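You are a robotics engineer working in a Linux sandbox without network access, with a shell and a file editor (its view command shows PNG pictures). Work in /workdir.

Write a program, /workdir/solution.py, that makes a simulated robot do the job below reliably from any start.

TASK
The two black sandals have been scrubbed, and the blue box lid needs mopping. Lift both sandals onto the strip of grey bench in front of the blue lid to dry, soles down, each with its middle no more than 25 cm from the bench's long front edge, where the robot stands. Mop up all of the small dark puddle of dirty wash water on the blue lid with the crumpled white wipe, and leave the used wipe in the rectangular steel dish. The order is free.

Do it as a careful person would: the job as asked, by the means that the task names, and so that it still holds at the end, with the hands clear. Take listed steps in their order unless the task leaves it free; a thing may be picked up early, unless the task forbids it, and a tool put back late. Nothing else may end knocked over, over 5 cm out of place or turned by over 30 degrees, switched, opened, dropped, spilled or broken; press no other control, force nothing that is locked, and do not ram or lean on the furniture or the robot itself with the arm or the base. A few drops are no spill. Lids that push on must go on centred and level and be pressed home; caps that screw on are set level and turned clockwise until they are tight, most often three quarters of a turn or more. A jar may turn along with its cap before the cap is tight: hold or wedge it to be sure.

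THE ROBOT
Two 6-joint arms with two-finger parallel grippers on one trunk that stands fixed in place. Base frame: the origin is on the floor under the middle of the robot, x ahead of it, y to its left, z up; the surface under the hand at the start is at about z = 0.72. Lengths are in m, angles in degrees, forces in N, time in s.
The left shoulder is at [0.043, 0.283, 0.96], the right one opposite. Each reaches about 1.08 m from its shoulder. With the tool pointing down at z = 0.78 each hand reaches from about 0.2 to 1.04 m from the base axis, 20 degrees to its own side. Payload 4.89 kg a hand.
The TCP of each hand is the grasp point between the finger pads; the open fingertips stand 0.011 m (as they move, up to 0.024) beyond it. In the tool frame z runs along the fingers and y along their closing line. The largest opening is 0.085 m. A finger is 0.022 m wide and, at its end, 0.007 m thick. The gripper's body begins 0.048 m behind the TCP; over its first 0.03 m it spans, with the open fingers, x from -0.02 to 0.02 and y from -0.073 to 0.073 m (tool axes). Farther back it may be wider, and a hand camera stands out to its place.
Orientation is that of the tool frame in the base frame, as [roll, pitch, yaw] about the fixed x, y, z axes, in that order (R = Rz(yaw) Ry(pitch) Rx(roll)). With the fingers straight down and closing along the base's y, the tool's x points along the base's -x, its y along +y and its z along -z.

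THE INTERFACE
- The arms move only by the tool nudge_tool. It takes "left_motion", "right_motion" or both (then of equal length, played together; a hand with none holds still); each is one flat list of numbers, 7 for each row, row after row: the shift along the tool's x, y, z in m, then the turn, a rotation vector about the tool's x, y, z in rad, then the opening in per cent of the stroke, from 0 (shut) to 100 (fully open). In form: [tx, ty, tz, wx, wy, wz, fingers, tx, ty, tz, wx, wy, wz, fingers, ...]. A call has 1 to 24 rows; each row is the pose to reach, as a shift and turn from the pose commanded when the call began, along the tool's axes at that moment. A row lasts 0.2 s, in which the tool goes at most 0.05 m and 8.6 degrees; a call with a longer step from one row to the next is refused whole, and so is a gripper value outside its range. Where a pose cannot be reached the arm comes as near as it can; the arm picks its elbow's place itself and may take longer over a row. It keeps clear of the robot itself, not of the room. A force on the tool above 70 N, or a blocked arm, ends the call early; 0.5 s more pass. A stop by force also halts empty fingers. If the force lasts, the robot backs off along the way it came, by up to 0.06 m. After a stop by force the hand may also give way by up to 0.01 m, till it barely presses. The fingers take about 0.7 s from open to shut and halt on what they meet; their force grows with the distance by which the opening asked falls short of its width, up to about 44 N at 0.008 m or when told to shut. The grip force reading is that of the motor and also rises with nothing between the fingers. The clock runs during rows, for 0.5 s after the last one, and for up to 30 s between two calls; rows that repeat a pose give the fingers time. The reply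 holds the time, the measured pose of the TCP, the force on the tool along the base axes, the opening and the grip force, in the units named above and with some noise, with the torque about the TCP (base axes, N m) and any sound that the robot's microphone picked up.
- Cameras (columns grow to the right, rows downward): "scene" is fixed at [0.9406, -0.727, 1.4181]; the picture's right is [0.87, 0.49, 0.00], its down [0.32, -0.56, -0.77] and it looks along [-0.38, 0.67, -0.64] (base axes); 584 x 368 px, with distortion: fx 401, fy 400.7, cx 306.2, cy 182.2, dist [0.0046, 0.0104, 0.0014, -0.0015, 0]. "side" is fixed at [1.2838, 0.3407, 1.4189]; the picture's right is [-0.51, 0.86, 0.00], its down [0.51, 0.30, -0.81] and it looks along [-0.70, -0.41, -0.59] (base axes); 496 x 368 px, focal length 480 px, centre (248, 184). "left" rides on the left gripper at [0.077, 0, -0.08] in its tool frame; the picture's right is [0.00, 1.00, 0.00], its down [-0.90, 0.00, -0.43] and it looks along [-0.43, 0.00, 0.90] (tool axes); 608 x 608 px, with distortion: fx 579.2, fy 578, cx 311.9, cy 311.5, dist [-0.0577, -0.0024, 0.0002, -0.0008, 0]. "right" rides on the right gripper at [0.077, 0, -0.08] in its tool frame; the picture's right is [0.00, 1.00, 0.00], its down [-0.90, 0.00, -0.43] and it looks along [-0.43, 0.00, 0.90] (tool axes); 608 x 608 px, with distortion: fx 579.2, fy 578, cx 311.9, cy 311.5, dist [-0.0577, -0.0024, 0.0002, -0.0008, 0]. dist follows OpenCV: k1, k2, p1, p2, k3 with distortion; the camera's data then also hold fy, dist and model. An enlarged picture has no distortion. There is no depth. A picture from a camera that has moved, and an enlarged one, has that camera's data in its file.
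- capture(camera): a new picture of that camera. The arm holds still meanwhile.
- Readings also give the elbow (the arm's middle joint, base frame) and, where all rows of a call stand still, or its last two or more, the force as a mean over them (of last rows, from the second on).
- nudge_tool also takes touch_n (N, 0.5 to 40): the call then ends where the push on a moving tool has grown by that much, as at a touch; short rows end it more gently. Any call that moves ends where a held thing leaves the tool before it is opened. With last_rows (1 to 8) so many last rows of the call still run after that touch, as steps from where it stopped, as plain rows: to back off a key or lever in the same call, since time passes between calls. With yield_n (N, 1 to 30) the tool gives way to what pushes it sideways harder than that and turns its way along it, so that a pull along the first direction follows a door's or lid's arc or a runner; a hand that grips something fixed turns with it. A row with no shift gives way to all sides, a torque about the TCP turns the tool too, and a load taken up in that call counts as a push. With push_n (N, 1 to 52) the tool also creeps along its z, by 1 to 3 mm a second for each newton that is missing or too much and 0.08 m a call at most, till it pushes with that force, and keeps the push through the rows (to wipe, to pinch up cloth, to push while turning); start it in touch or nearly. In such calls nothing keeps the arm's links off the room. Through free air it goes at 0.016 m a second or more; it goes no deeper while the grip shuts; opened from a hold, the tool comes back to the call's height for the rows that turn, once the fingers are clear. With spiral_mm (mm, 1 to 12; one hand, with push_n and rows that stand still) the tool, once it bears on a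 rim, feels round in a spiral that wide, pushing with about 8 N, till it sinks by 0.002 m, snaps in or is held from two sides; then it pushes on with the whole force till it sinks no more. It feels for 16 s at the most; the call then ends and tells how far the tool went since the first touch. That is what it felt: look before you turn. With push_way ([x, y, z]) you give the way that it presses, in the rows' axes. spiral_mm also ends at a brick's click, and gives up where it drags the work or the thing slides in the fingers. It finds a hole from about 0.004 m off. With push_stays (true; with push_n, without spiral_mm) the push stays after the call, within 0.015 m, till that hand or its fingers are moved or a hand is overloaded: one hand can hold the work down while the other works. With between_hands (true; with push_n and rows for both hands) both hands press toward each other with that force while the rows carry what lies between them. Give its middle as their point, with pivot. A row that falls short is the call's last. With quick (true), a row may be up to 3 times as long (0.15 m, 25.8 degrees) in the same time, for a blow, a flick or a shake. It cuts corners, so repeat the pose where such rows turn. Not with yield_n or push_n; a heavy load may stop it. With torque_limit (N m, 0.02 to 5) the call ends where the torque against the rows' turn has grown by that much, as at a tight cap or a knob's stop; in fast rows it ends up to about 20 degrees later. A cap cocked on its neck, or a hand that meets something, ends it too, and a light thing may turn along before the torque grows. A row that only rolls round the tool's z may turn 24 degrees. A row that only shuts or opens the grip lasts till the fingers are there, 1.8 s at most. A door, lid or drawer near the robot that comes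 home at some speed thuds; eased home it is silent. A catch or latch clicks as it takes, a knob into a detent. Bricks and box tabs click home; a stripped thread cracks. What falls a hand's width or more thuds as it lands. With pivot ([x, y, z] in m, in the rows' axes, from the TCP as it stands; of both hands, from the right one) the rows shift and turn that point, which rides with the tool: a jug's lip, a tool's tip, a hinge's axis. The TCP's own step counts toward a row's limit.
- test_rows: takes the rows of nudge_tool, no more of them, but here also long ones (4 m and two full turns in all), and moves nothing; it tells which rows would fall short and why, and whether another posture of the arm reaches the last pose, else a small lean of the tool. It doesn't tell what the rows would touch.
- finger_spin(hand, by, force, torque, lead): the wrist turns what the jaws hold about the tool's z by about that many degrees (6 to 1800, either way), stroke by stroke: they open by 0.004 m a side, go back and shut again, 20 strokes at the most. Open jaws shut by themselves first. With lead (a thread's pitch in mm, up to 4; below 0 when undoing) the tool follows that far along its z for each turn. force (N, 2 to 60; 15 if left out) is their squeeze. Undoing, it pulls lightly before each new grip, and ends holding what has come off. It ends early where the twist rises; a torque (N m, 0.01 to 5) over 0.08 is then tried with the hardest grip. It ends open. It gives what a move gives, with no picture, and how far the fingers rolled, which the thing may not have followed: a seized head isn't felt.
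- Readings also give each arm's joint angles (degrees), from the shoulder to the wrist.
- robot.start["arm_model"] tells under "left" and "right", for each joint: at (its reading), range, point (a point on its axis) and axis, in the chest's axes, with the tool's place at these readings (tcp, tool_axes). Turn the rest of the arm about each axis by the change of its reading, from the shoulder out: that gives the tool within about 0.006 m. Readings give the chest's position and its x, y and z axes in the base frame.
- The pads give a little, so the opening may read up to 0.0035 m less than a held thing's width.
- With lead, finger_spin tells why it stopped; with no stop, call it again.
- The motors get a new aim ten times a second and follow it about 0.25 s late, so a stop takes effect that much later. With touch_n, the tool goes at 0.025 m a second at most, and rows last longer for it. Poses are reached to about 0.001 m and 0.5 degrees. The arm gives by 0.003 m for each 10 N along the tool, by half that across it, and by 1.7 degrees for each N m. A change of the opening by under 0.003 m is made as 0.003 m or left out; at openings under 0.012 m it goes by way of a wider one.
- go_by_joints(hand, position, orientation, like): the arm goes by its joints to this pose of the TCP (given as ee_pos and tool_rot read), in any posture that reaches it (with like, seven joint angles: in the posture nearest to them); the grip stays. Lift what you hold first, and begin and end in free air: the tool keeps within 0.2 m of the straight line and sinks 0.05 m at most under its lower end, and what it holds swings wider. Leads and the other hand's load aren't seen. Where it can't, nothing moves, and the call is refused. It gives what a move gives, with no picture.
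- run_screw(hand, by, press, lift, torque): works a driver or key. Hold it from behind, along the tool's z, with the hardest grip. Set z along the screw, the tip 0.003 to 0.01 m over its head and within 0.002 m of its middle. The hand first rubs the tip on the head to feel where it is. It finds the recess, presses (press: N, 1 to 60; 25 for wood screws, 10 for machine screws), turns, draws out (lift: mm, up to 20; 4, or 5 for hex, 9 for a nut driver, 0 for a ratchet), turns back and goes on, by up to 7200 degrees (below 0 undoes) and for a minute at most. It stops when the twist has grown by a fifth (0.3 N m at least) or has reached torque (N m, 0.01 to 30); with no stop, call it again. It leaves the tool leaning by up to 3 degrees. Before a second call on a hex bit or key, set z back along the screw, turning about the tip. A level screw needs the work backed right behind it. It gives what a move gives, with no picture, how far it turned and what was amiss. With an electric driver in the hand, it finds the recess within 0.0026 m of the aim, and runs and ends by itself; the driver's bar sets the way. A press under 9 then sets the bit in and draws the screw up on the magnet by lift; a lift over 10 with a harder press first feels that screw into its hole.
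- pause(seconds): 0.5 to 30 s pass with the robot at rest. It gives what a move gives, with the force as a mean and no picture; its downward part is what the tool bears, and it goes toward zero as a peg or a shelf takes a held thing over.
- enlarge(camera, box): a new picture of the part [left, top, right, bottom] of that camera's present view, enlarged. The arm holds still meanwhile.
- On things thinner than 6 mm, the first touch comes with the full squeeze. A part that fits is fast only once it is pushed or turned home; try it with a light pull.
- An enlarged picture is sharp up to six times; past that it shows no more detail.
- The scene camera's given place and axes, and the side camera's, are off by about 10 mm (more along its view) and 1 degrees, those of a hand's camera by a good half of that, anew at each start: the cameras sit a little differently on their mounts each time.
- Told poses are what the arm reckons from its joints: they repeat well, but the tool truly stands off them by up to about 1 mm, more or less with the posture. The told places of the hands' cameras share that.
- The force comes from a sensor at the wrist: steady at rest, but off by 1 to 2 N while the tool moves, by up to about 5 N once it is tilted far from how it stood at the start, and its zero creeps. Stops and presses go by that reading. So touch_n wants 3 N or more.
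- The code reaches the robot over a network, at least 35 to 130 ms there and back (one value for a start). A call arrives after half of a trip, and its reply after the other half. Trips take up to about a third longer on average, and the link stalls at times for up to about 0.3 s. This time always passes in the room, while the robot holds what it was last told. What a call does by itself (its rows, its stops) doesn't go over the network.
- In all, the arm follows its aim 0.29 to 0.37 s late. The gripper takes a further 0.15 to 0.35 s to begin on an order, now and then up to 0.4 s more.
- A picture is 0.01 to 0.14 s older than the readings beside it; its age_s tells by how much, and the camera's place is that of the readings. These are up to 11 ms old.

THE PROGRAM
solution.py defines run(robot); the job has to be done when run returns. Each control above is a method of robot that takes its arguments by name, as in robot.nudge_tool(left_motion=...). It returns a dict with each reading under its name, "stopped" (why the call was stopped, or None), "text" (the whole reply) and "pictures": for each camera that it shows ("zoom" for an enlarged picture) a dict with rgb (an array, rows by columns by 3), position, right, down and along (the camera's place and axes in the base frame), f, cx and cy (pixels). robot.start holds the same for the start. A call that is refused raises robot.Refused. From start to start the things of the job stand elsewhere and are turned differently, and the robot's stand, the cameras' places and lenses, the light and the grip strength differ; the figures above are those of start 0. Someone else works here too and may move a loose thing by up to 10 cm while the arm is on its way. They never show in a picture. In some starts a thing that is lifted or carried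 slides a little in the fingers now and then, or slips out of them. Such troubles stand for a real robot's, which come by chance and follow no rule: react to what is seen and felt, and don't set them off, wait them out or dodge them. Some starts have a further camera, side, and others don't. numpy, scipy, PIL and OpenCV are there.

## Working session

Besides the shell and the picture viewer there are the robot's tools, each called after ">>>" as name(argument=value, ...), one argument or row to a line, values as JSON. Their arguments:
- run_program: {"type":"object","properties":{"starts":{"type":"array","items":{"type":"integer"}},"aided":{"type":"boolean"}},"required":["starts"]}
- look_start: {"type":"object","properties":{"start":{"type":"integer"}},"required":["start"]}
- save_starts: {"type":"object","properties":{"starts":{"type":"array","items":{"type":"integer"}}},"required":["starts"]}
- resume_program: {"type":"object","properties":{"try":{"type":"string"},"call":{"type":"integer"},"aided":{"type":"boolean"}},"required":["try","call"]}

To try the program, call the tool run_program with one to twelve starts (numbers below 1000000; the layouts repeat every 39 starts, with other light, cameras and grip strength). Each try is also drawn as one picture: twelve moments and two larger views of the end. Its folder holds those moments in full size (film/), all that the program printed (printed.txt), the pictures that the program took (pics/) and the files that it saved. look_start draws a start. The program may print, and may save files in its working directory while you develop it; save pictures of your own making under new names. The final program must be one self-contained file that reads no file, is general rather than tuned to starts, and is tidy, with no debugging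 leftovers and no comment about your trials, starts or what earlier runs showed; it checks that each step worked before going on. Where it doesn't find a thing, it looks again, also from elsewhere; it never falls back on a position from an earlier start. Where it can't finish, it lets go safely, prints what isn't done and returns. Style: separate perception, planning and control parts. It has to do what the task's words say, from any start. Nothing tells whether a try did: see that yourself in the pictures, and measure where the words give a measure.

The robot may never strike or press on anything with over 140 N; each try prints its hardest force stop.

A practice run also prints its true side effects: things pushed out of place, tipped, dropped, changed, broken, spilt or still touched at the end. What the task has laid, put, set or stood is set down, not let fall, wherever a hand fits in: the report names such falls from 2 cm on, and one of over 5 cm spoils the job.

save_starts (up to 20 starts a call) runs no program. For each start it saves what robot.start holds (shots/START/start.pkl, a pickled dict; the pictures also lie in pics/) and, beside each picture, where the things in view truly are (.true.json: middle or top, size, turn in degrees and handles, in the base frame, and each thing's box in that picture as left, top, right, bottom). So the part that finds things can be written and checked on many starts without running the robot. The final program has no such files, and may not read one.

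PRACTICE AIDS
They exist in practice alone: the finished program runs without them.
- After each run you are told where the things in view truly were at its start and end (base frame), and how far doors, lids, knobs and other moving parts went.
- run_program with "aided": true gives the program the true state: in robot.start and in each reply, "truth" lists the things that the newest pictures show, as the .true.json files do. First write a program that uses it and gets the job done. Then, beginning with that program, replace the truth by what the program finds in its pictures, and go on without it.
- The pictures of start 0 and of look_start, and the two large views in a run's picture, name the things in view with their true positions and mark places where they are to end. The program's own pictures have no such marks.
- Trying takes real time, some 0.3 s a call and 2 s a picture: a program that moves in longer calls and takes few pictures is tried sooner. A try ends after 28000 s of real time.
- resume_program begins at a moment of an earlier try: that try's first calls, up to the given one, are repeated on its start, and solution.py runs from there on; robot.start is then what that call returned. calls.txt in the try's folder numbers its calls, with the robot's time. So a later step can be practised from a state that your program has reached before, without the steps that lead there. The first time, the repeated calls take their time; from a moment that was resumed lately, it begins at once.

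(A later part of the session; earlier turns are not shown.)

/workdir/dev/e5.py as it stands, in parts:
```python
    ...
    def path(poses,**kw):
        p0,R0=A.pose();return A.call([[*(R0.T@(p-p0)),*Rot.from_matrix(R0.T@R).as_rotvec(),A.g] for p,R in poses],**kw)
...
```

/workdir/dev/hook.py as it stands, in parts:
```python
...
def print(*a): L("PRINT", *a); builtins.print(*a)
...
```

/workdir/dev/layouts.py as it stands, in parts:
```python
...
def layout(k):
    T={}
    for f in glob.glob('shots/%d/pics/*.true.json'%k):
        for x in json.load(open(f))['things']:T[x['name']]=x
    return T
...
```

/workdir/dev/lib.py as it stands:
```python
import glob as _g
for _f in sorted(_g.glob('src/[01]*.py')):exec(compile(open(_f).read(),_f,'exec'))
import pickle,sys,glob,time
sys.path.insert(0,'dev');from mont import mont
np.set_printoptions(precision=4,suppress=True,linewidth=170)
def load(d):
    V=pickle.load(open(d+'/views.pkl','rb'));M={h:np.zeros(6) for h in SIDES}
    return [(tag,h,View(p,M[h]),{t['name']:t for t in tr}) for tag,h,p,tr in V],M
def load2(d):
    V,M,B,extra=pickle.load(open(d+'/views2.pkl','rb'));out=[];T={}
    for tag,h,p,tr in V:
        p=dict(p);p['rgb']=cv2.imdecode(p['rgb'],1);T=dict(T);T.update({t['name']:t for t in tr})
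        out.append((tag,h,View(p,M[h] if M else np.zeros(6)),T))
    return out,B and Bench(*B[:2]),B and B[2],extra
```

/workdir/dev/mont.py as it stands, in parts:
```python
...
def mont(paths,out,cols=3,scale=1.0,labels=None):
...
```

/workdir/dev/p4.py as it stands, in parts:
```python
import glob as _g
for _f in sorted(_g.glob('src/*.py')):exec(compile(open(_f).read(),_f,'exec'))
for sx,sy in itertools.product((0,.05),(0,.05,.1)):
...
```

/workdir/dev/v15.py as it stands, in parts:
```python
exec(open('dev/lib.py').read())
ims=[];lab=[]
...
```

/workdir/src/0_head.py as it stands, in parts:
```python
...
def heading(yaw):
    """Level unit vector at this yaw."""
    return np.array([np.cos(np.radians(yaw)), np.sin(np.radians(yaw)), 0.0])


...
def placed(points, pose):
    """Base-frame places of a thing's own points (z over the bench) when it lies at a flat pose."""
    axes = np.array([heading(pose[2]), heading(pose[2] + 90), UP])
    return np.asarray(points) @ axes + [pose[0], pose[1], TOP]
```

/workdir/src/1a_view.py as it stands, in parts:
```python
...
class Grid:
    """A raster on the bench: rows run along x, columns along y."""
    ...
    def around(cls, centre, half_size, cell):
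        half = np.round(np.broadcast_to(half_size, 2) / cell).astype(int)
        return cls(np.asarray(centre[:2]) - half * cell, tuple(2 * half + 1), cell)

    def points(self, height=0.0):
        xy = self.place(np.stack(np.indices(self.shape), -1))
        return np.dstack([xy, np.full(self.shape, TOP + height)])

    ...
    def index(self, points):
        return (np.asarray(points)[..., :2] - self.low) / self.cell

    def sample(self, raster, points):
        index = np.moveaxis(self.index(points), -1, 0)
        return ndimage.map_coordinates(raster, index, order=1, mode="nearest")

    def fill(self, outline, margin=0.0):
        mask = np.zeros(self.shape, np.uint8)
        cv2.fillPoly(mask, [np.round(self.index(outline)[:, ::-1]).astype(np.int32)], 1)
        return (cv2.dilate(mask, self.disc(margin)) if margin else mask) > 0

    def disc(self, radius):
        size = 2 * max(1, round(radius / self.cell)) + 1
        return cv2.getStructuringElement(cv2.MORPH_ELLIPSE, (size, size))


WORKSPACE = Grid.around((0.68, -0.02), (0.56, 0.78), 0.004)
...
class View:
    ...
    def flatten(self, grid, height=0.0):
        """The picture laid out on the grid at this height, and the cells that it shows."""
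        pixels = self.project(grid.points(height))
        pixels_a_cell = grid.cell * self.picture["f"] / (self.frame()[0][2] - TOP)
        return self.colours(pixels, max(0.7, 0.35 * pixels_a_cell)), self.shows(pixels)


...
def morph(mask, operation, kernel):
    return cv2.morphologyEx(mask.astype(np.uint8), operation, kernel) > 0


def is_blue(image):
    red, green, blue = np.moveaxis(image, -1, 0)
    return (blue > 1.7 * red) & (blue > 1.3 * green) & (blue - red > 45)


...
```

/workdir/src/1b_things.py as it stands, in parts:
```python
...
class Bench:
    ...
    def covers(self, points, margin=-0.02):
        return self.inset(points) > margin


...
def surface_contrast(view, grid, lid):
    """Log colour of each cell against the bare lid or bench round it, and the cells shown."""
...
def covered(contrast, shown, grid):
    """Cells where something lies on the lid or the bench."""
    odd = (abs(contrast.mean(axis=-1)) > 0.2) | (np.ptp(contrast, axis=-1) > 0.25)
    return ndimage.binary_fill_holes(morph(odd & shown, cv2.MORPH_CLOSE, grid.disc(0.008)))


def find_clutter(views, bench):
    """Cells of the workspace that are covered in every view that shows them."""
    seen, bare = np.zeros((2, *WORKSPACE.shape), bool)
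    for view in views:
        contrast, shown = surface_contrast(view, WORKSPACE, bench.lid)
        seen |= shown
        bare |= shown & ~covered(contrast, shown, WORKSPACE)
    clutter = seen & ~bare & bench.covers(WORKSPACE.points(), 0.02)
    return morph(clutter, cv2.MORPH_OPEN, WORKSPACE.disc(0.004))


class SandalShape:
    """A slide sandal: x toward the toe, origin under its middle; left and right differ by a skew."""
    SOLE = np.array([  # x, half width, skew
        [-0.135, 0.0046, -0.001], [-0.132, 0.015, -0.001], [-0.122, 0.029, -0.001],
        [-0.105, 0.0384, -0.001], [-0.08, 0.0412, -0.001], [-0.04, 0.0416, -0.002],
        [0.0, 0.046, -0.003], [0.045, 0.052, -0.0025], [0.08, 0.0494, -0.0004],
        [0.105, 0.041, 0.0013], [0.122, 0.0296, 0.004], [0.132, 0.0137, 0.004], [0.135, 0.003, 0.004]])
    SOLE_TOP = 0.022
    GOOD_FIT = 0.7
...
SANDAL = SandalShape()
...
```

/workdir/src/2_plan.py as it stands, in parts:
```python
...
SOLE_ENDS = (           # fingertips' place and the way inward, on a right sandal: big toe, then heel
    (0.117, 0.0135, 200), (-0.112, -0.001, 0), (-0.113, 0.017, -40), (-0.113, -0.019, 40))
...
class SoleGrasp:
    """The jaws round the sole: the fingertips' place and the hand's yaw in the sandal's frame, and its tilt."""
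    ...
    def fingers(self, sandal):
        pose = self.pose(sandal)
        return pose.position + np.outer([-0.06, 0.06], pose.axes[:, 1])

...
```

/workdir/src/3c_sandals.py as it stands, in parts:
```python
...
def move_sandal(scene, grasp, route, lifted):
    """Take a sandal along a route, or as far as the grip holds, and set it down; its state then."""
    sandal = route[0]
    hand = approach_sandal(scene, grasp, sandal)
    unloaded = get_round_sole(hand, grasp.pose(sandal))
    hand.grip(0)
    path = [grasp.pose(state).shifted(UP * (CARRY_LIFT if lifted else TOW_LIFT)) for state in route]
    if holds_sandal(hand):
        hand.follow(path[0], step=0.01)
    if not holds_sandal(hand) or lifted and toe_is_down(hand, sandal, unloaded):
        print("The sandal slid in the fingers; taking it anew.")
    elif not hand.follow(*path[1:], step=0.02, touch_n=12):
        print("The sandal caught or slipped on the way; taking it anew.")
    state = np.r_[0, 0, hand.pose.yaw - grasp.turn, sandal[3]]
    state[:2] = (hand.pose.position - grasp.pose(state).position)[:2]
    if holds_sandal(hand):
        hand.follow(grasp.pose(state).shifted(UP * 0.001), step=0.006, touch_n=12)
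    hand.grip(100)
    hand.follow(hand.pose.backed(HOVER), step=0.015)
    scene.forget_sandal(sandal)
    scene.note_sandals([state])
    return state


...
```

View /workdir/view/a.png

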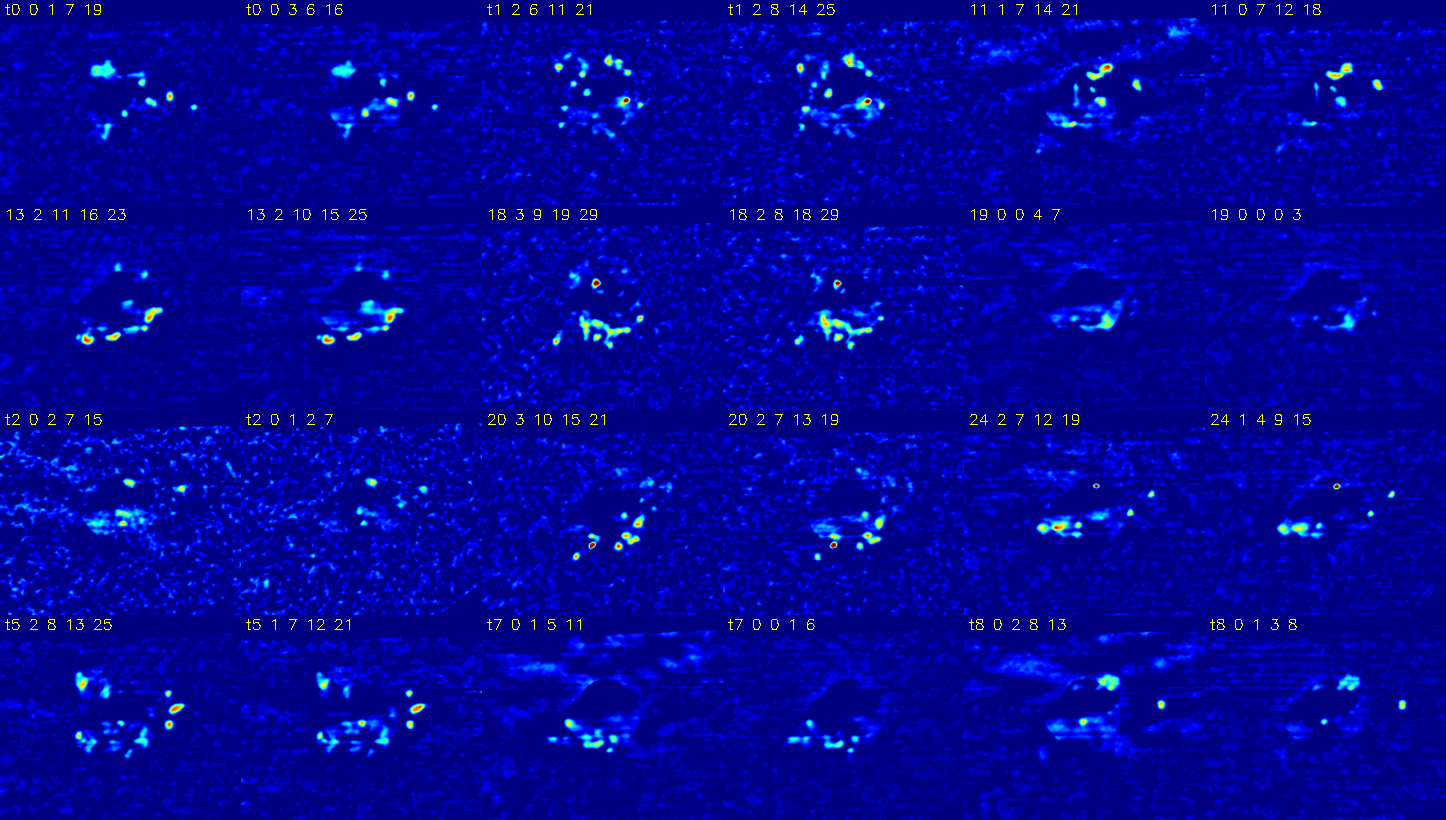

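```bash
cd /workdir; sed -n '/149.1 plan_tow/,/184.6 PRINT/p' runs/033_start18/log.txt | sed 's/  */ /g' | cut -c1-170; sed -n '/328.4 plan_tow/,/360.1/p' runs/033_start18/log.txt | sed 's/  */ /g'| cut -c1-170; grep -h plan_tow runs/033_*/log.txt | sed 's/  */ /g' | cut -c1-90; sed -n '/plan_tow/,/did not get/p' runs/033_start11/log.txt | head -30| sed 's/  */ /g'| cut -c1-170
```

```text
 149.1 plan_tow ['left 117,-13 T-200 t10', ([ 0.844, 0.016, 140.723])] cpu 1.4
 162.9 #85 left [0.8104, 0.0759, 0.7603] F [-0.8, -0.7, 0.7] w 0.0851 0.0 {'touch_n': 6} S[0.896 -0.014 141 t0 f0] 
 164.0 #86 left [0.8105, 0.0759, 0.7606] F [-0.6, -0.4, 0.9] w 0.0851 0.1 S[0.896 -0.014 141 t0 f0] 
 165.4 #87 left [0.8136, 0.0726, 0.7457] F [-0.1, -0.9, 5.3] w 0.0851 0.0 S[0.896 -0.014 141 t0 f0] 
 166.5 #88 left [0.8136, 0.0727, 0.7456] F [-0.5, -0.3, 5.6] w 0.0851 0.3 S[0.896 -0.014 141 t0 f0] 
 167.4 #89 left [0.8105, 0.0766, 0.7673] F [-0.1, -0.6, -0.4] w 0.0851 0.1 S[0.896 -0.014 141 t0 f0] 
 168.3 #90 left [0.8133, 0.076, 0.7607] F [-1.0, -0.7, 0.4] w 0.0851 0.0 {'touch_n': 6} S[0.896 -0.014 141 t0 f0] 
 169.4 #91 left [0.8134, 0.0761, 0.7608] F [-0.6, -0.9, 0.5] w 0.0851 0.0 S[0.896 -0.014 141 t0 f0] 
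 170.8 #92 left [0.8158, 0.0737, 0.7467] F [-3.3, 0.2, 6.9] w 0.0858 0.0 S[0.897 -0.014 141 t0 f0] 
 171.9 #93 left [0.8158, 0.0738, 0.7463] F [-1.7, 0.1, 6.7] w 0.0851 0.9 S[0.897 -0.014 141 t0 f0] 
 172.8 #94 left [0.8135, 0.0772, 0.7668] F [-0.9, -0.6, 0.1] w 0.0851 0.0 S[0.897 -0.014 141 t0 f0] 
 173.7 #95 left [0.8154, 0.0777, 0.7613] F [-0.7, -0.5, 0.1] w 0.0851 0.1 {'touch_n': 6} S[0.897 -0.014 141 t0 f0] 
 174.8 #96 left [0.8154, 0.0777, 0.7614] F [-1.1, -0.5, 0.2] w 0.0851 0.0 S[0.897 -0.014 141 t0 f0] 
 176.2 #97 left [0.8168, 0.0755, 0.7479] F [-7.0, 2.2, 13.6] w 0.0858 0.6 S[0.897 -0.014 141 t0 f-2] 
 177.3 #98 left [0.8172, 0.0755, 0.7467] F [-3.5, 0.6, 8.7] w 0.0858 0.0 S[0.898 -0.015 140 t0 f0] 
 178.1 #99 left [0.8153, 0.0793, 0.767] F [-0.6, -1.0, 0.5] w 0.0851 0.1 S[0.898 -0.015 140 t0 f0] 
 179.1 #100 left [0.8174, 0.0784, 0.7606] F [-0.9, -0.4, 0.0] w 0.0851 0.1 {'touch_n': 6} S[0.898 -0.015 140 t0 f0] 
 180.1 #101 left [0.8175, 0.0785, 0.7607] F [-0.9, -0.2, -0.2] w 0.0851 0.0 S[0.898 -0.015 140 t0 f0] 
 181.6 #102 left [0.8191, 0.0763, 0.7485] F [-3.3, -0.4, 10.1] w 0.0858 0.8 S[0.898 -0.015 140 t1 f-2] 
 182.7 #103 left [0.8194, 0.0758, 0.748] F [-3.5, -1.6, 10.6] w 0.0858 0.6 S[0.898 -0.016 140 t1 f-5] 
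 183.5 #104 left [0.817, 0.0808, 0.7672] F [-0.4, -0.7, -0.4] w 0.0851 0.1 S[0.898 -0.016 140 t0 f-1] 
 184.6 PRINT Trying again: the fingers did not get round the sole.
 328.4 plan_tow ['left 117,-13 T-200 t10', ([ 0.847, 0.008, 135.867])] cpu 1.5
 342.1 #193 left [0.8223, 0.0741, 0.7602] F [-0.9, -1.3, 0.8] w 0.0851 0.0 {'touch_n': 6} S[0.899 -0.022 136 t0 f0] 
 343.1 #194 left [0.8223, 0.0742, 0.7604] F [-0.9, -1.1, 0.6] w 0.0851 0.1 S[0.899 -0.022 136 t0 f0] 
 344.6 #195 left [0.8237, 0.0709, 0.7448] F [-1.3, -0.4, 4.3] w 0.0851 0.1 S[0.899 -0.022 136 t0 f0] 
 345.7 #196 left [0.8237, 0.0709, 0.7448] F [-1.4, -0.4, 4.0] w 0.0851 0.0 S[0.899 -0.022 136 t0 f0] 
 347.9 #197 left [0.824, 0.0712, 0.7467] F [-2.3, -1.0, 6.5] w 0.0588 29.5 S[0.900 -0.025 135 t0 f0] 
 348.7 #198 left [0.8239, 0.0703, 0.7475] F [-0.3, -0.9, 6.4] w 0.0553 28.7 S[0.901 -0.024 136 t0 f0] 
 351.8 #199 left [0.7722, 0.1007, 0.7476] F [3.4, -3.7, 4.7] w 0.0542 31.8 {'touch_n': 12} S[0.849 0.006 136 t0 f0] 
 352.6 #200 left [0.7721, 0.1009, 0.7473] F [-0.5, -1.7, 11.9] w 0.0542 32.3 {'touch_n': 12} S[0.849 0.007 136 t1 f-1] 
 355.1 #201 left [0.7721, 0.1008, 0.7477] F [-0.5, -0.8, -0.3] w 0.0851 0.0 S[0.849 0.006 136 t0 f0] 
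 360.1 inspect_sandal [ 0.8489 0.0071 135.2556 -0.942 ] ERR [-0.1 1.1] dyaw -0.7 tilt 0 z 0.76 cpu 0.7
 137.1 plan_tow ['right 117,-13 T-20 t-10', ([ 0.841, -0.094, 172.597])] cpu 1.5
 128.7 plan_tow ['right 117,-13 T-200 t10', ([ 0.791, -0.069, 219.539])] cpu 1.5
 127.8 plan_tow ['left 117,-13 T-200 t10', ([ 0.796, -0.064, 174.255])] cpu 1.5
 132.2 plan_tow ['right 117,-13 T-200 t0', ([ 0.811, -0.082, 205.26 ])] cpu 1.5
 149.1 plan_tow ['left 117,-13 T-200 t10', ([ 0.844, 0.016, 140.723])] cpu 1.4
 193.6 plan_tow ['left 117,-13 T-200 t10', ([ 0.845, 0.014, 139.405])] cpu 1.4
 239.6 plan_tow ['left 117,-13 T-200 t10', ([ 0.846, 0.012, 138.097])] cpu 1.6
 285.0 plan_tow ['left 117,-13 T-200 t10', ([ 0.847, 0.01 , 136.995])] cpu 1.5
 328.4 plan_tow ['left 117,-13 T-200 t10', ([ 0.847, 0.008, 135.867])] cpu 1.5
 360.1 plan_tow ['left 117,-13 T-200 t10', ([ 0.828, 0.028, 135.256])] cpu 1.6
 126.9 plan_tow ['right 117,-13 T-20 t-10', ([ 0.805, -0.042, 180.833])] cpu 1.4
 173.5 plan_tow ['left 117,-13 T-200 t0', ([ 0.805, -0.029, 183.107])] cpu 1.3
 128.3 plan_tow ['left 117,-13 T-200 t10', ([ 0.807, 0.03 , 182.604])] cpu 1.5
 125.1 plan_tow ['right 117,-13 T-200 t10', ([ 0.788, -0.1 , 189.571])] cpu 1.5
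 127.8 plan_tow ['left 117,-13 T-200 t10', ([ 0.796, -0.064, 174.255])] cpu 1.5
 141.9 #69 left [0.7766, -0.0368, 0.7608] F [-0.4, -0.1, -0.1] w 0.0853 0.1 {'touch_n': 6} S[0.895 -0.065 175 t0 f0] 
 143.0 #70 left [0.7765, -0.0367, 0.7608] F [-0.4, -0.2, -0.1] w 0.0853 0.1 S[0.895 -0.065 175 t0 f0] 
 144.5 #71 left [0.7793, -0.0393, 0.7466] F [-2.9, -0.8, 6.6] w 0.0863 3.3 S[0.896 -0.065 175 t1 f-4] 
 145.6 #72 left [0.7802, -0.0389, 0.7459] F [0.1, -0.8, 4.6] w 0.086 2.9 S[0.897 -0.065 175 t2 f-8] 
 146.5 #73 left [0.7757, -0.0362, 0.7672] F [0.2, -0.6, -0.1] w 0.0853 0.2 S[0.896 -0.065 175 t0 f-1] 
 147.5 #74 left [0.775, -0.0393, 0.7608] F [-0.2, -0.3, -0.1] w 0.0853 0.1 {'touch_n': 6} S[0.896 -0.066 175 t0 f0] 
 148.7 #75 left [0.7751, -0.0391, 0.7607] F [0.1, -0.2, -0.1] w 0.0853 0.0 S[0.896 -0.066 175 t0 f0] 
 150.2 #76 left [0.7784, -0.0402, 0.7431] F [-0.2, -0.6, -0.2] w 0.0853 0.0 S[0.896 -0.066 175 t0 f0] 
 151.3 #77 left [0.7783, -0.0404, 0.743] F [-0.1, -0.5, -0.4] w 0.0853 0.0 S[0.896 -0.066 175 t0 f0] 
 153.8 #78 left [0.7788, -0.0409, 0.7459] F [-1.2, 2.4, 6.9] w 0.058 29.2 S[0.898 -0.065 175 t0 f0] 
 154.8 #79 left [0.7787, -0.0391, 0.7465] F [-0.8, -3.2, 4.1] w 0.0568 30.5 S[0.898 -0.064 175 t0 f0] 
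 159.4 #80 left [0.6798, -0.0379, 0.7465] F [1.3, -0.2, 0.1] w 0.056 28.6 {'touch_n': 12} S[0.799 -0.061 176 t0 f0] 
 160.5 #81 left [0.6798, -0.0379, 0.7465] F [-1.6, 1.3, 6.3] w 0.056 29.3 {'touch_n': 12} S[0.799 -0.061 176 t0 f0] 
 162.6 #82 left [0.6798, -0.0379, 0.7465] F [0.2, -0.3, -0.1] w 0.0853 0.1 S[0.799 -0.061 176 t0 f0] 
 172.5 inspect_sandal [ 0.8002 -0.0604 174.4388 -0.8115] ERR [1.2 0.6] dyaw -1.6 tilt 0 z 0.76 cpu 0.7
 172.5 plan_lift ['right -55,1 T-180 t-5', ([ 0.41 , 0.099, 180. ])] cpu 0.1
 180.3 #89 right [0.8583, -0.0665, 0.7609] F [0.5, -0.4, 0.4] w 0.0853 0.0 {'touch_n': 6} S[0.799 -0.061 176 t0 f0] 
 181.4 #90 right [0.8582, -0.0665, 0.7608] F [0.6, -0.5, 0.6] w 0.0853 0.1 S[0.799 -0.061 176 t0 f0] 
 182.9 #91 right [0.8569, -0.0674, 0.7484] F [-3.0, -1.4, 9.7] w 0.086 2.3 S[0.799 -0.061 175 t0 f-1] 
 184.0 #92 right [0.8569, -0.0677, 0.7473] F [-1.9, -1.7, 8.0] w 0.0863 3.3 S[0.799 -0.061 175 t0 f-1] 
 184.8 #93 right [0.8584, -0.0675, 0.7674] F [0.5, -0.2, -0.1] w 0.0853 0.0 S[0.799 -0.061 175 t0 f0] stopped in row 1 (right hand): the held thing left the tool; the com
 185.8 #94 right [0.8576, -0.0697, 0.761] F [0.2, -0.2, 0.5] w 0.0853 0.0 {'touch_n': 6} S[0.799 -0.061 175 t0 f0] 
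 186.9 #95 right [0.8576, -0.0697, 0.7611] F [0.3, -0.5, 0.5] w 0.0853 0.1 S[0.799 -0.061 175 t0 f0] 
 188.4 #96 right [0.8564, -0.0676, 0.7479] F [-1.0, 2.4, 9.7] w 0.0863 3.2 S[0.799 -0.061 175 t0 f-1] 
 189.5 #97 right [0.8563, -0.0681, 0.7467] F [-0.7, 2.1, 8.8] w 0.0863 2.8 S[0.799 -0.061 175 t0 f-2] 
 190.4 #98 right [0.8578, -0.07, 0.7678] F [0.2, -0.7, -0.2] w 0.0853 0.0 S[0.799 -0.061 175 t0 f0] 
 191.4 #99 right [0.8575, -0.0669, 0.7611] F [0.3, -0.4, 0.5] w 0.0853 0.0 {'touch_n': 6} S[0.799 -0.061 175 t0 f0] 
 192.6 #100 right [0.8576, -0.067, 0.7612] F [0.2, -0.2, 0.5] w 0.0853 0.0 S[0.799 -0.061 175 t0 f0] 
 194.1 #101 right [0.857, -0.0679, 0.7481] F [-2.8, -3.2, 10.0] w 0.086 2.6 S[0.799 -0.061 175 t0 f-1] 
```

```bash
cd /workdir; cat > dev/v16.py <<'E'
import glob as _g
exec(open('dev/lib.py').read());exec(open('src/2_plan.py').read())
d='runs/033_start18';V,bench,cl,ex=load2(d)
print({k:v for k,v in V[-1][3]['white bowl'].items() if k!='box'})
print([(i,x[0][:30]) for i,x in enumerate(V) if 'approach' in x[0]])
v=[x for x in V if 'inspect_sandal' in x[0]][4][2];h=[x for x in V if x[0].startswith('approach')][2][2]
g=Grid.around((.88,.05),.2,.0007);im=v.flatten(g,.03)[0][...,::-1].clip(0,255).astype(np.uint8).copy()
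m=WORKSPACE.sample(cl.astype(float),g.points())>.5
cv2.drawContours(im,cv2.findContours(m.astype(np.uint8),cv2.RETR_LIST,cv2.CHAIN_APPROX_NONE)[0],-1,(0,0,255),1)
s=np.array([.8957,-.0137,140.7,-.87]);gr=SoleGrasp('left',(.117,-.0135),-200,10)
for p in gr.fingers(s):cv2.circle(im,tuple(g.index(p)[::-1].round().astype(int).tolist()),4,(0,255,0),-1)
mont([im,h.picture['rgb'][...,::-1]],'view/a.png',2,1)
E
python3 dev/v16.py
```

```text
{'name': 'white bowl', 'centre': [0.933, 0.131, 0.75], 'size': [0.11, 0.108, 0.059], 'yaw': -87.0, 'tilt': 0, 'foot_top_z': [0.72, 0.779]}
[(21, 'approach_sandal/move_sandal/ad'), (24, 'approach_sandal/move_sandal/ad'), (27, 'approach_sandal/move_sandal/ad'), (29, 'approach_sandal/move_sandal/ad'), (31, 'approach_sandal/move_sandal/ad'), (33, 'approach_sandal/move_sandal/ad'), (35, 'approach_sandal/move_sandal/ad'), (37, 'approach_sandal/move_sandal/ad'), (39, 'approach_sandal/move_sandal/ad'), (42, 'approach_sandal/move_sandal/ad')]
```

View /workdir/view/a.png

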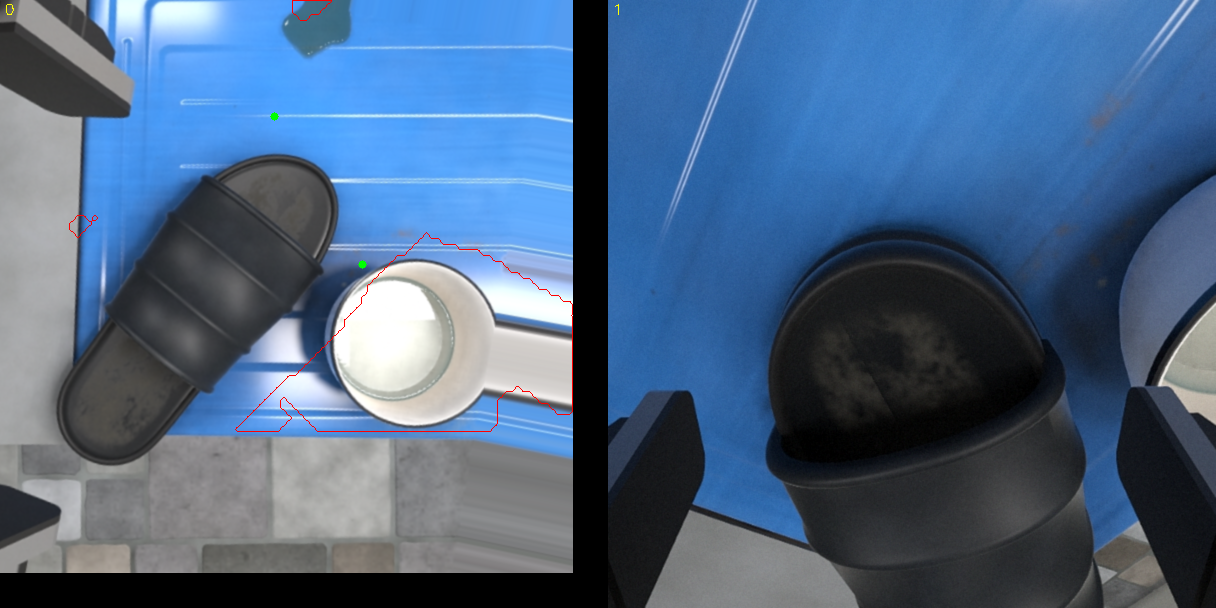

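```bash
cd /workdir; cat > dev/p5.py <<'E'
import glob as _g
for _f in sorted(_g.glob('src/*.py')):exec(compile(open(_f).read(),_f,'exec'))
x=np.linspace(-.135,.135,2001);h,sk=PchipInterpolator(SANDAL.SOLE[:,0],SANDAL.SOLE[:,1:])(x).T
O=np.r_[np.c_[x,h+sk],np.c_[x,-h+sk][::-1]]
def chord(tip,inw,d):
    u=heading(inw)[:2];v=heading(inw+90)[:2];a=(O-tip)@u;b=(O-tip)@v;m=(a<d)&(a>-.05)
    return b[m].min(),b[m].max()
for tx,ty,inw in SOLE_ENDS:
    c=chord(np.array([tx,ty]),inw,.011);c2=chord(np.array([tx,ty]),inw,.009)
    print((tx,ty,inw),np.round(c,4),'w %.4f'%(c[1]-c[0]),'slopes',np.degrees(np.arctan(abs(np.subtract(c,c2))/.002)).round())
for inw in range(130,241,10):
    u=heading(inw)[:2];v=heading(inw+90)[:2]
    for d in np.arange(0,.06,.0005):
        tip=np.array([.135,.004])+u*(d-.02)
        try:c=chord(tip,inw,.011)
        except: continue
        if c[1]-c[0]>.074:break
    tip=tip+v*np.mean(c);c=chord(tip,inw,.011);c2=chord(tip,inw,.009)
    print(inw,tip.round(4),'w %.4f'%(c[1]-c[0]),np.degrees(np.arctan(abs(np.subtract(c,c2))/.002)).round())
E
python3 dev/p5.py; cat dev/p3.py | head -50; grep -h 'w 0.0[2-7]' runs/033_*/log.txt | head -0
```

```text
(0.117, 0.0135, 200) [-0.0389  0.0394] w 0.0783 slopes [38. 23.]
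(-0.112, -0.001, 0) [-0.0391  0.0391] w 0.0782 slopes [9. 9.]
(-0.113, 0.017, -40) [-0.0393  0.0395] w 0.0788 slopes [23. 42.]
(-0.113, -0.019, 40) [-0.0395  0.0393] w 0.0788 slopes [42. 23.]
130 [ 0.1122 -0.0347] w 0.0754 [53. 61.]
140 [ 0.119  -0.0267] w 0.0741 [70. 60.]
150 [ 0.122  -0.0185] w 0.0746 [36. 56.]
160 [ 0.1238 -0.0106] w 0.0749 [37. 49.]
170 [ 0.1245 -0.0035] w 0.0746 [32. 45.]
180 [0.123  0.0025] w 0.0746 [23. 41.]
190 [0.1211 0.008 ] w 0.0745 [30. 33.]
200 [0.1202 0.0138] w 0.0745 [39. 28.]
210 [0.1192 0.0203] w 0.0740 [46. 30.]
220 [0.1169 0.0271] w 0.0741 [51. 33.]
230 [0.1132 0.0334] w 0.0751 [54. 63.]
240 [0.1069 0.0404] w 0.0743 [62. 47.]
import glob as _g,sys,time
for _f in sorted(_g.glob('src/[012]*.py')):exec(compile(open(_f).read(),_f,'exec'))
sys.path.insert(0,'dev');from layouts import layout;from mont import mont
np.set_printoptions(precision=3,suppress=True,linewidth=200)
ims=[]
for k in map(int,sys.argv[1:]) if sys.argv[1:] else range(100,140):
    T=layout(2);rng=np.random.default_rng(k);o=np.array(T['bench front']['top'][:2])-[.378,.12];P=WORKSPACE.points()[...,:2]-o
    cl=np.zeros(WORKSPACE.shape,bool)
    for x,y,r in((.918,.08,.055),(.93,.192,.025),(.885,.342,.05),(.61,-.62,.04),(.75,-.66,.05)):cl|=np.hypot(P[...,0]-x,P[...,1]-y)<r
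    cl|=(abs(P[...,0]-.72)<.09)&(abs(P[...,1]-.4)<.008);cl|=(abs(P[...,0]-.44)<.016)&(abs(P[...,1]-.5)<.078)
    bench=Bench(np.array([[.6,-.15],[.6,.45],[.99,.45],[.99,-.15]])+o,np.r_[o+[.24,.15],0])
    S=[np.r_[T[n]['centre'][:2],T[n]['yaw'],h] for n,h in(('black right sandal',1),('black left sandal',-1))]
    d=T['steel dish for used swabs'];d=np.r_[d['centre'][:2],d['yaw']];w=np.r_[o+[.757,-.394],84]
    fixed=[placed(rectangle(DISH_HALF),d),placed(rectangle(WIPE_HALF),w),placed(rectangle((.025,.025)),[*(o+[.681,.03]),0])]
    while True:
        S[1]=np.r_[o+[rng.uniform(.87,.96),rng.uniform(-.25,-.05)],rng.uniform(-180,180),-1]
        if Room(cl,fixed+[placed(SANDAL.outline,S[0])]).at(placed(SANDAL.outline,S[1])).min()>.003:break
    Z=2;im=cv2.resize((255-80*cl).astype('u1'),None,fx=Z/1.5,fy=Z/1.5);im=np.dstack([im]*3)
    def draw(pts,c):cv2.polylines(im,[(WORKSPACE.index(pts)[:,::-1]*Z/1.5).astype('i4')],True,c,1)
    for f in fixed+[bench.lid]:draw(f,(200,100,0))
    out='%d %s'%(k,S[1][:3].round(2))
    for i in np.argsort([s[0] for s in S]):
        for it in range(6):
            s=S[i];room=Room(cl,fixed+[placed(SANDAL.outline,S[1-i])]);t0=time.time();pl=plan_lift(s,bench,room);draw(placed(SANDAL.outline,s),(0,0,0) if it==0 else(0,0,255))
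            if pl is None:
                pl=plan_tow(s,bench,room)
                if pl is None:out+=' NOTOW';break
                g,r=pl;S[i]=r[-1];draw(g.fingers(s),(255,0,255))
                out+=' tow(%s %s T%d t%d d%s %.0fs)'%(g.hand[0],np.round(np.array(g.tip)*1e3),g.turn,g.tilt,((r[-1]-s)[:3]*[100,100,1]).round(),time.time()-t0);continue
            g,r=pl;goal=r[-1]
            out+=' LIFT(%s %d l%d)'%(g.hand[0],g.turn,g.tilt) if i else ''
            S[i]=goal;draw(placed(SANDAL.outline,r[1]),(200,200,200));draw(placed(SANDAL.outline,goal),(0,160,0))
            break
    print(out);ims.append(im[:330,60:470][::-1,::-1])
mont(ims[:30],'view/b.png',6,.7)
```

```bash
cd /workdir; cat > dev/mkscenes.py <<'E'
exec(open('dev/lib.py').read())
sys.path.insert(0,'dev');from layouts import layout
out={}
for d in sorted(glob.glob('runs/028_*')+glob.glob('runs/033_*')):
    k=int(d.split('start')[1]);V,bench,cl,ex=load2(d);T=layout(k)
    out[k]=(bench.lid,bench.front,find_clutter([x[2] for x in V[:8]],bench))
pickle.dump(out,open('dev/scenes.pkl','wb'));print(sorted(out))
ims=[];lab=[]
for k,(lid,front,cl) in sorted(out.items()):
    T=layout(k);o=np.array(T['bench front']['top'][:2])-[.378,.12];g=Grid.around(o+[.85,.05],(.2,.3),.002)
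    c=cl.copy();S=[np.r_[T[n]['centre'][:2],T[n]['yaw']] for n in('black right sandal','black left sandal')]
    for s in S:c&=~WORKSPACE.fill(placed(SANDAL.outline,s),.03)
    im=np.dstack([255-(60*WORKSPACE.sample(cl.astype(float),g.points())+120*WORKSPACE.sample(c.astype(float),g.points()))]*3).astype('u1').copy()
    for s in S:cv2.polylines(im,[g.index(placed(SANDAL.outline,s))[:,::-1].astype('i4')],True,(255,0,0),1)
    cv2.circle(im,tuple(g.index(o+[.918,.08])[::-1].astype(int).tolist()),27,(0,0,255),1)
    ims.append(im);lab.append('%d %.0f'%(k,1e3*(np.linalg.norm(placed(SANDAL.outline,S[1])[:,:2]-o-[.918,.08],axis=1).min()-.055)))
mont(ims,'view/a.png',5,1,lab)
E
python3 dev/mkscenes.py
```

```text
[0, 1, 2, 3, 5, 7, 8, 9, 11, 12, 13, 16, 17, 18, 19, 20, 21, 22, 24, 25]
```

View /workdir/view/a.png

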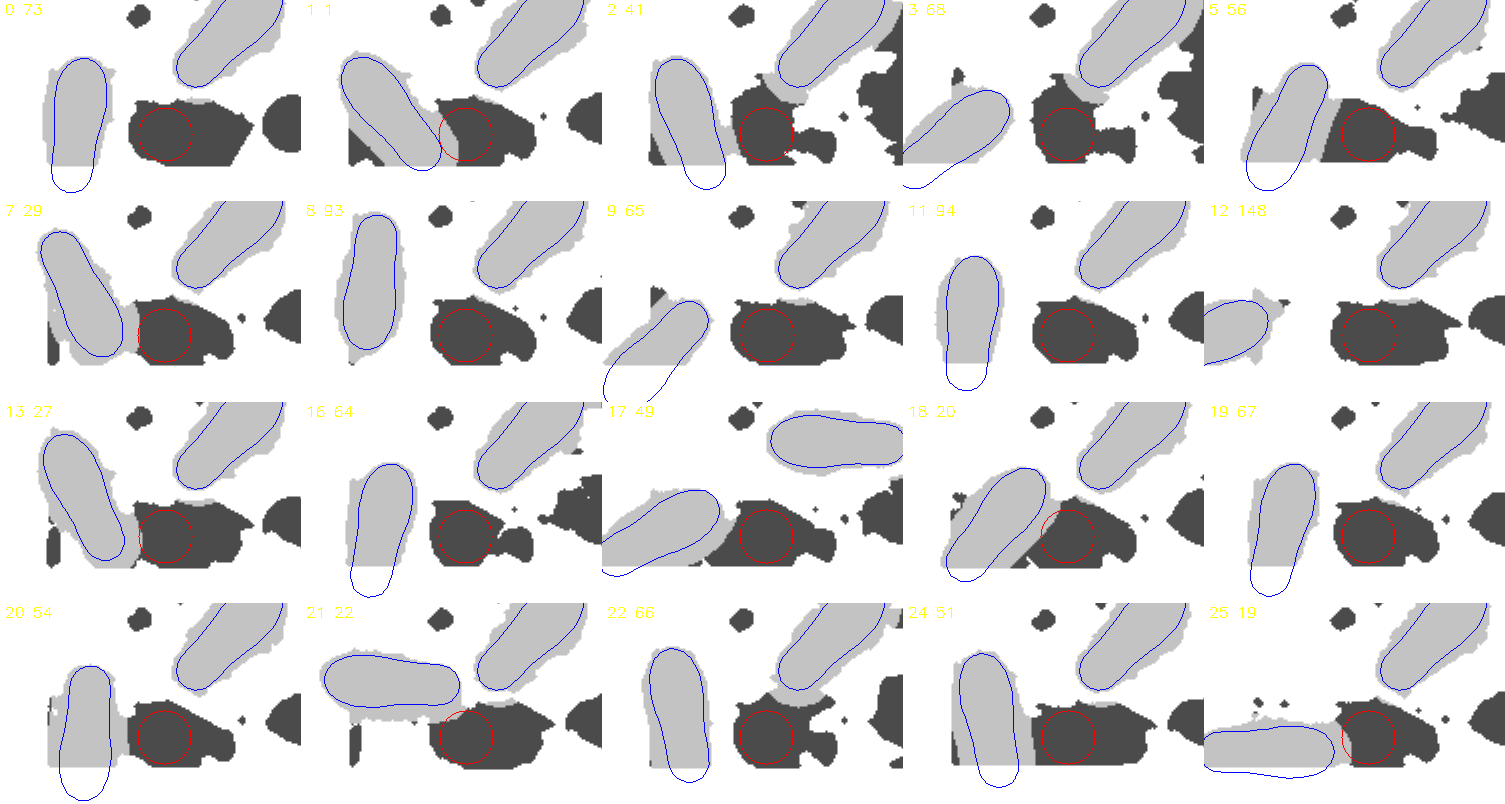

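```bash
cd /workdir; python3 - <<'E'
p='src/1b_things.py';s=open(p).read()
old=s[s.index("def find_clutter"):s.index("class SandalShape")]
new='''def in_every_view(tests):
    """The cells that pass a test in every view that shows them; tests: a pair of masks for each view."""
    passed, shown = np.moveaxis(list(tests), 1, 0)
    return morph(shown.any(axis=0) & (passed | ~shown).all(axis=0), cv2.MORPH_OPEN, WORKSPACE.disc(0.004))


def find_clutter(views, bench):
    """Cells of the workspace where something lies or casts its shadow."""
    contrasts = (surface_contrast(view, WORKSPACE, bench.lid) for view in views)
    clutter = in_every_view((covered(contrast, shown, WORKSPACE), shown) for contrast, shown in contrasts)
    return clutter & bench.covers(WORKSPACE.points(), 0.02)


def find_white_ware(views, bench):
    """Cells of the workspace where something white stands on the lid, at the height of a finger's knuckle."""
    def white(image, shown):
        lid = is_blue(image) & shown
        level = 1.25 * np.median(image[lid][:, 1]) if lid.any() else np.inf
        return ndimage.binary_fill_holes(image.min(axis=-1) > level), shown

    ware = in_every_view(white(*view.flatten(WORKSPACE, 0.055)) for view in views)
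    return ware & morph(WORKSPACE.fill(bench.lid), cv2.MORPH_ERODE, WORKSPACE.disc(0.024))


'''
open(p,'w').write(s.replace(old,new))
p='dev/mkscenes.py';s=open(p).read()
s=s.replace("bench))\npickle","bench),find_white_ware([x[2] for x in V[:8]],bench))\npickle").replace("(lid,front,cl)","(lid,front,cl,ww)")
s=s.replace("    for s in S:cv2.polylines","    im[WORKSPACE.sample(ww.astype(float),g.points())>.5]=(0,200,0)\n    for s in S:cv2.polylines")
open(p,'w').write(s)
E
python3 dev/mkscenes.py
```

```text
[0, 1, 2, 3, 5, 7, 8, 9, 11, 12, 13, 16, 17, 18, 19, 20, 21, 22, 24, 25]
```

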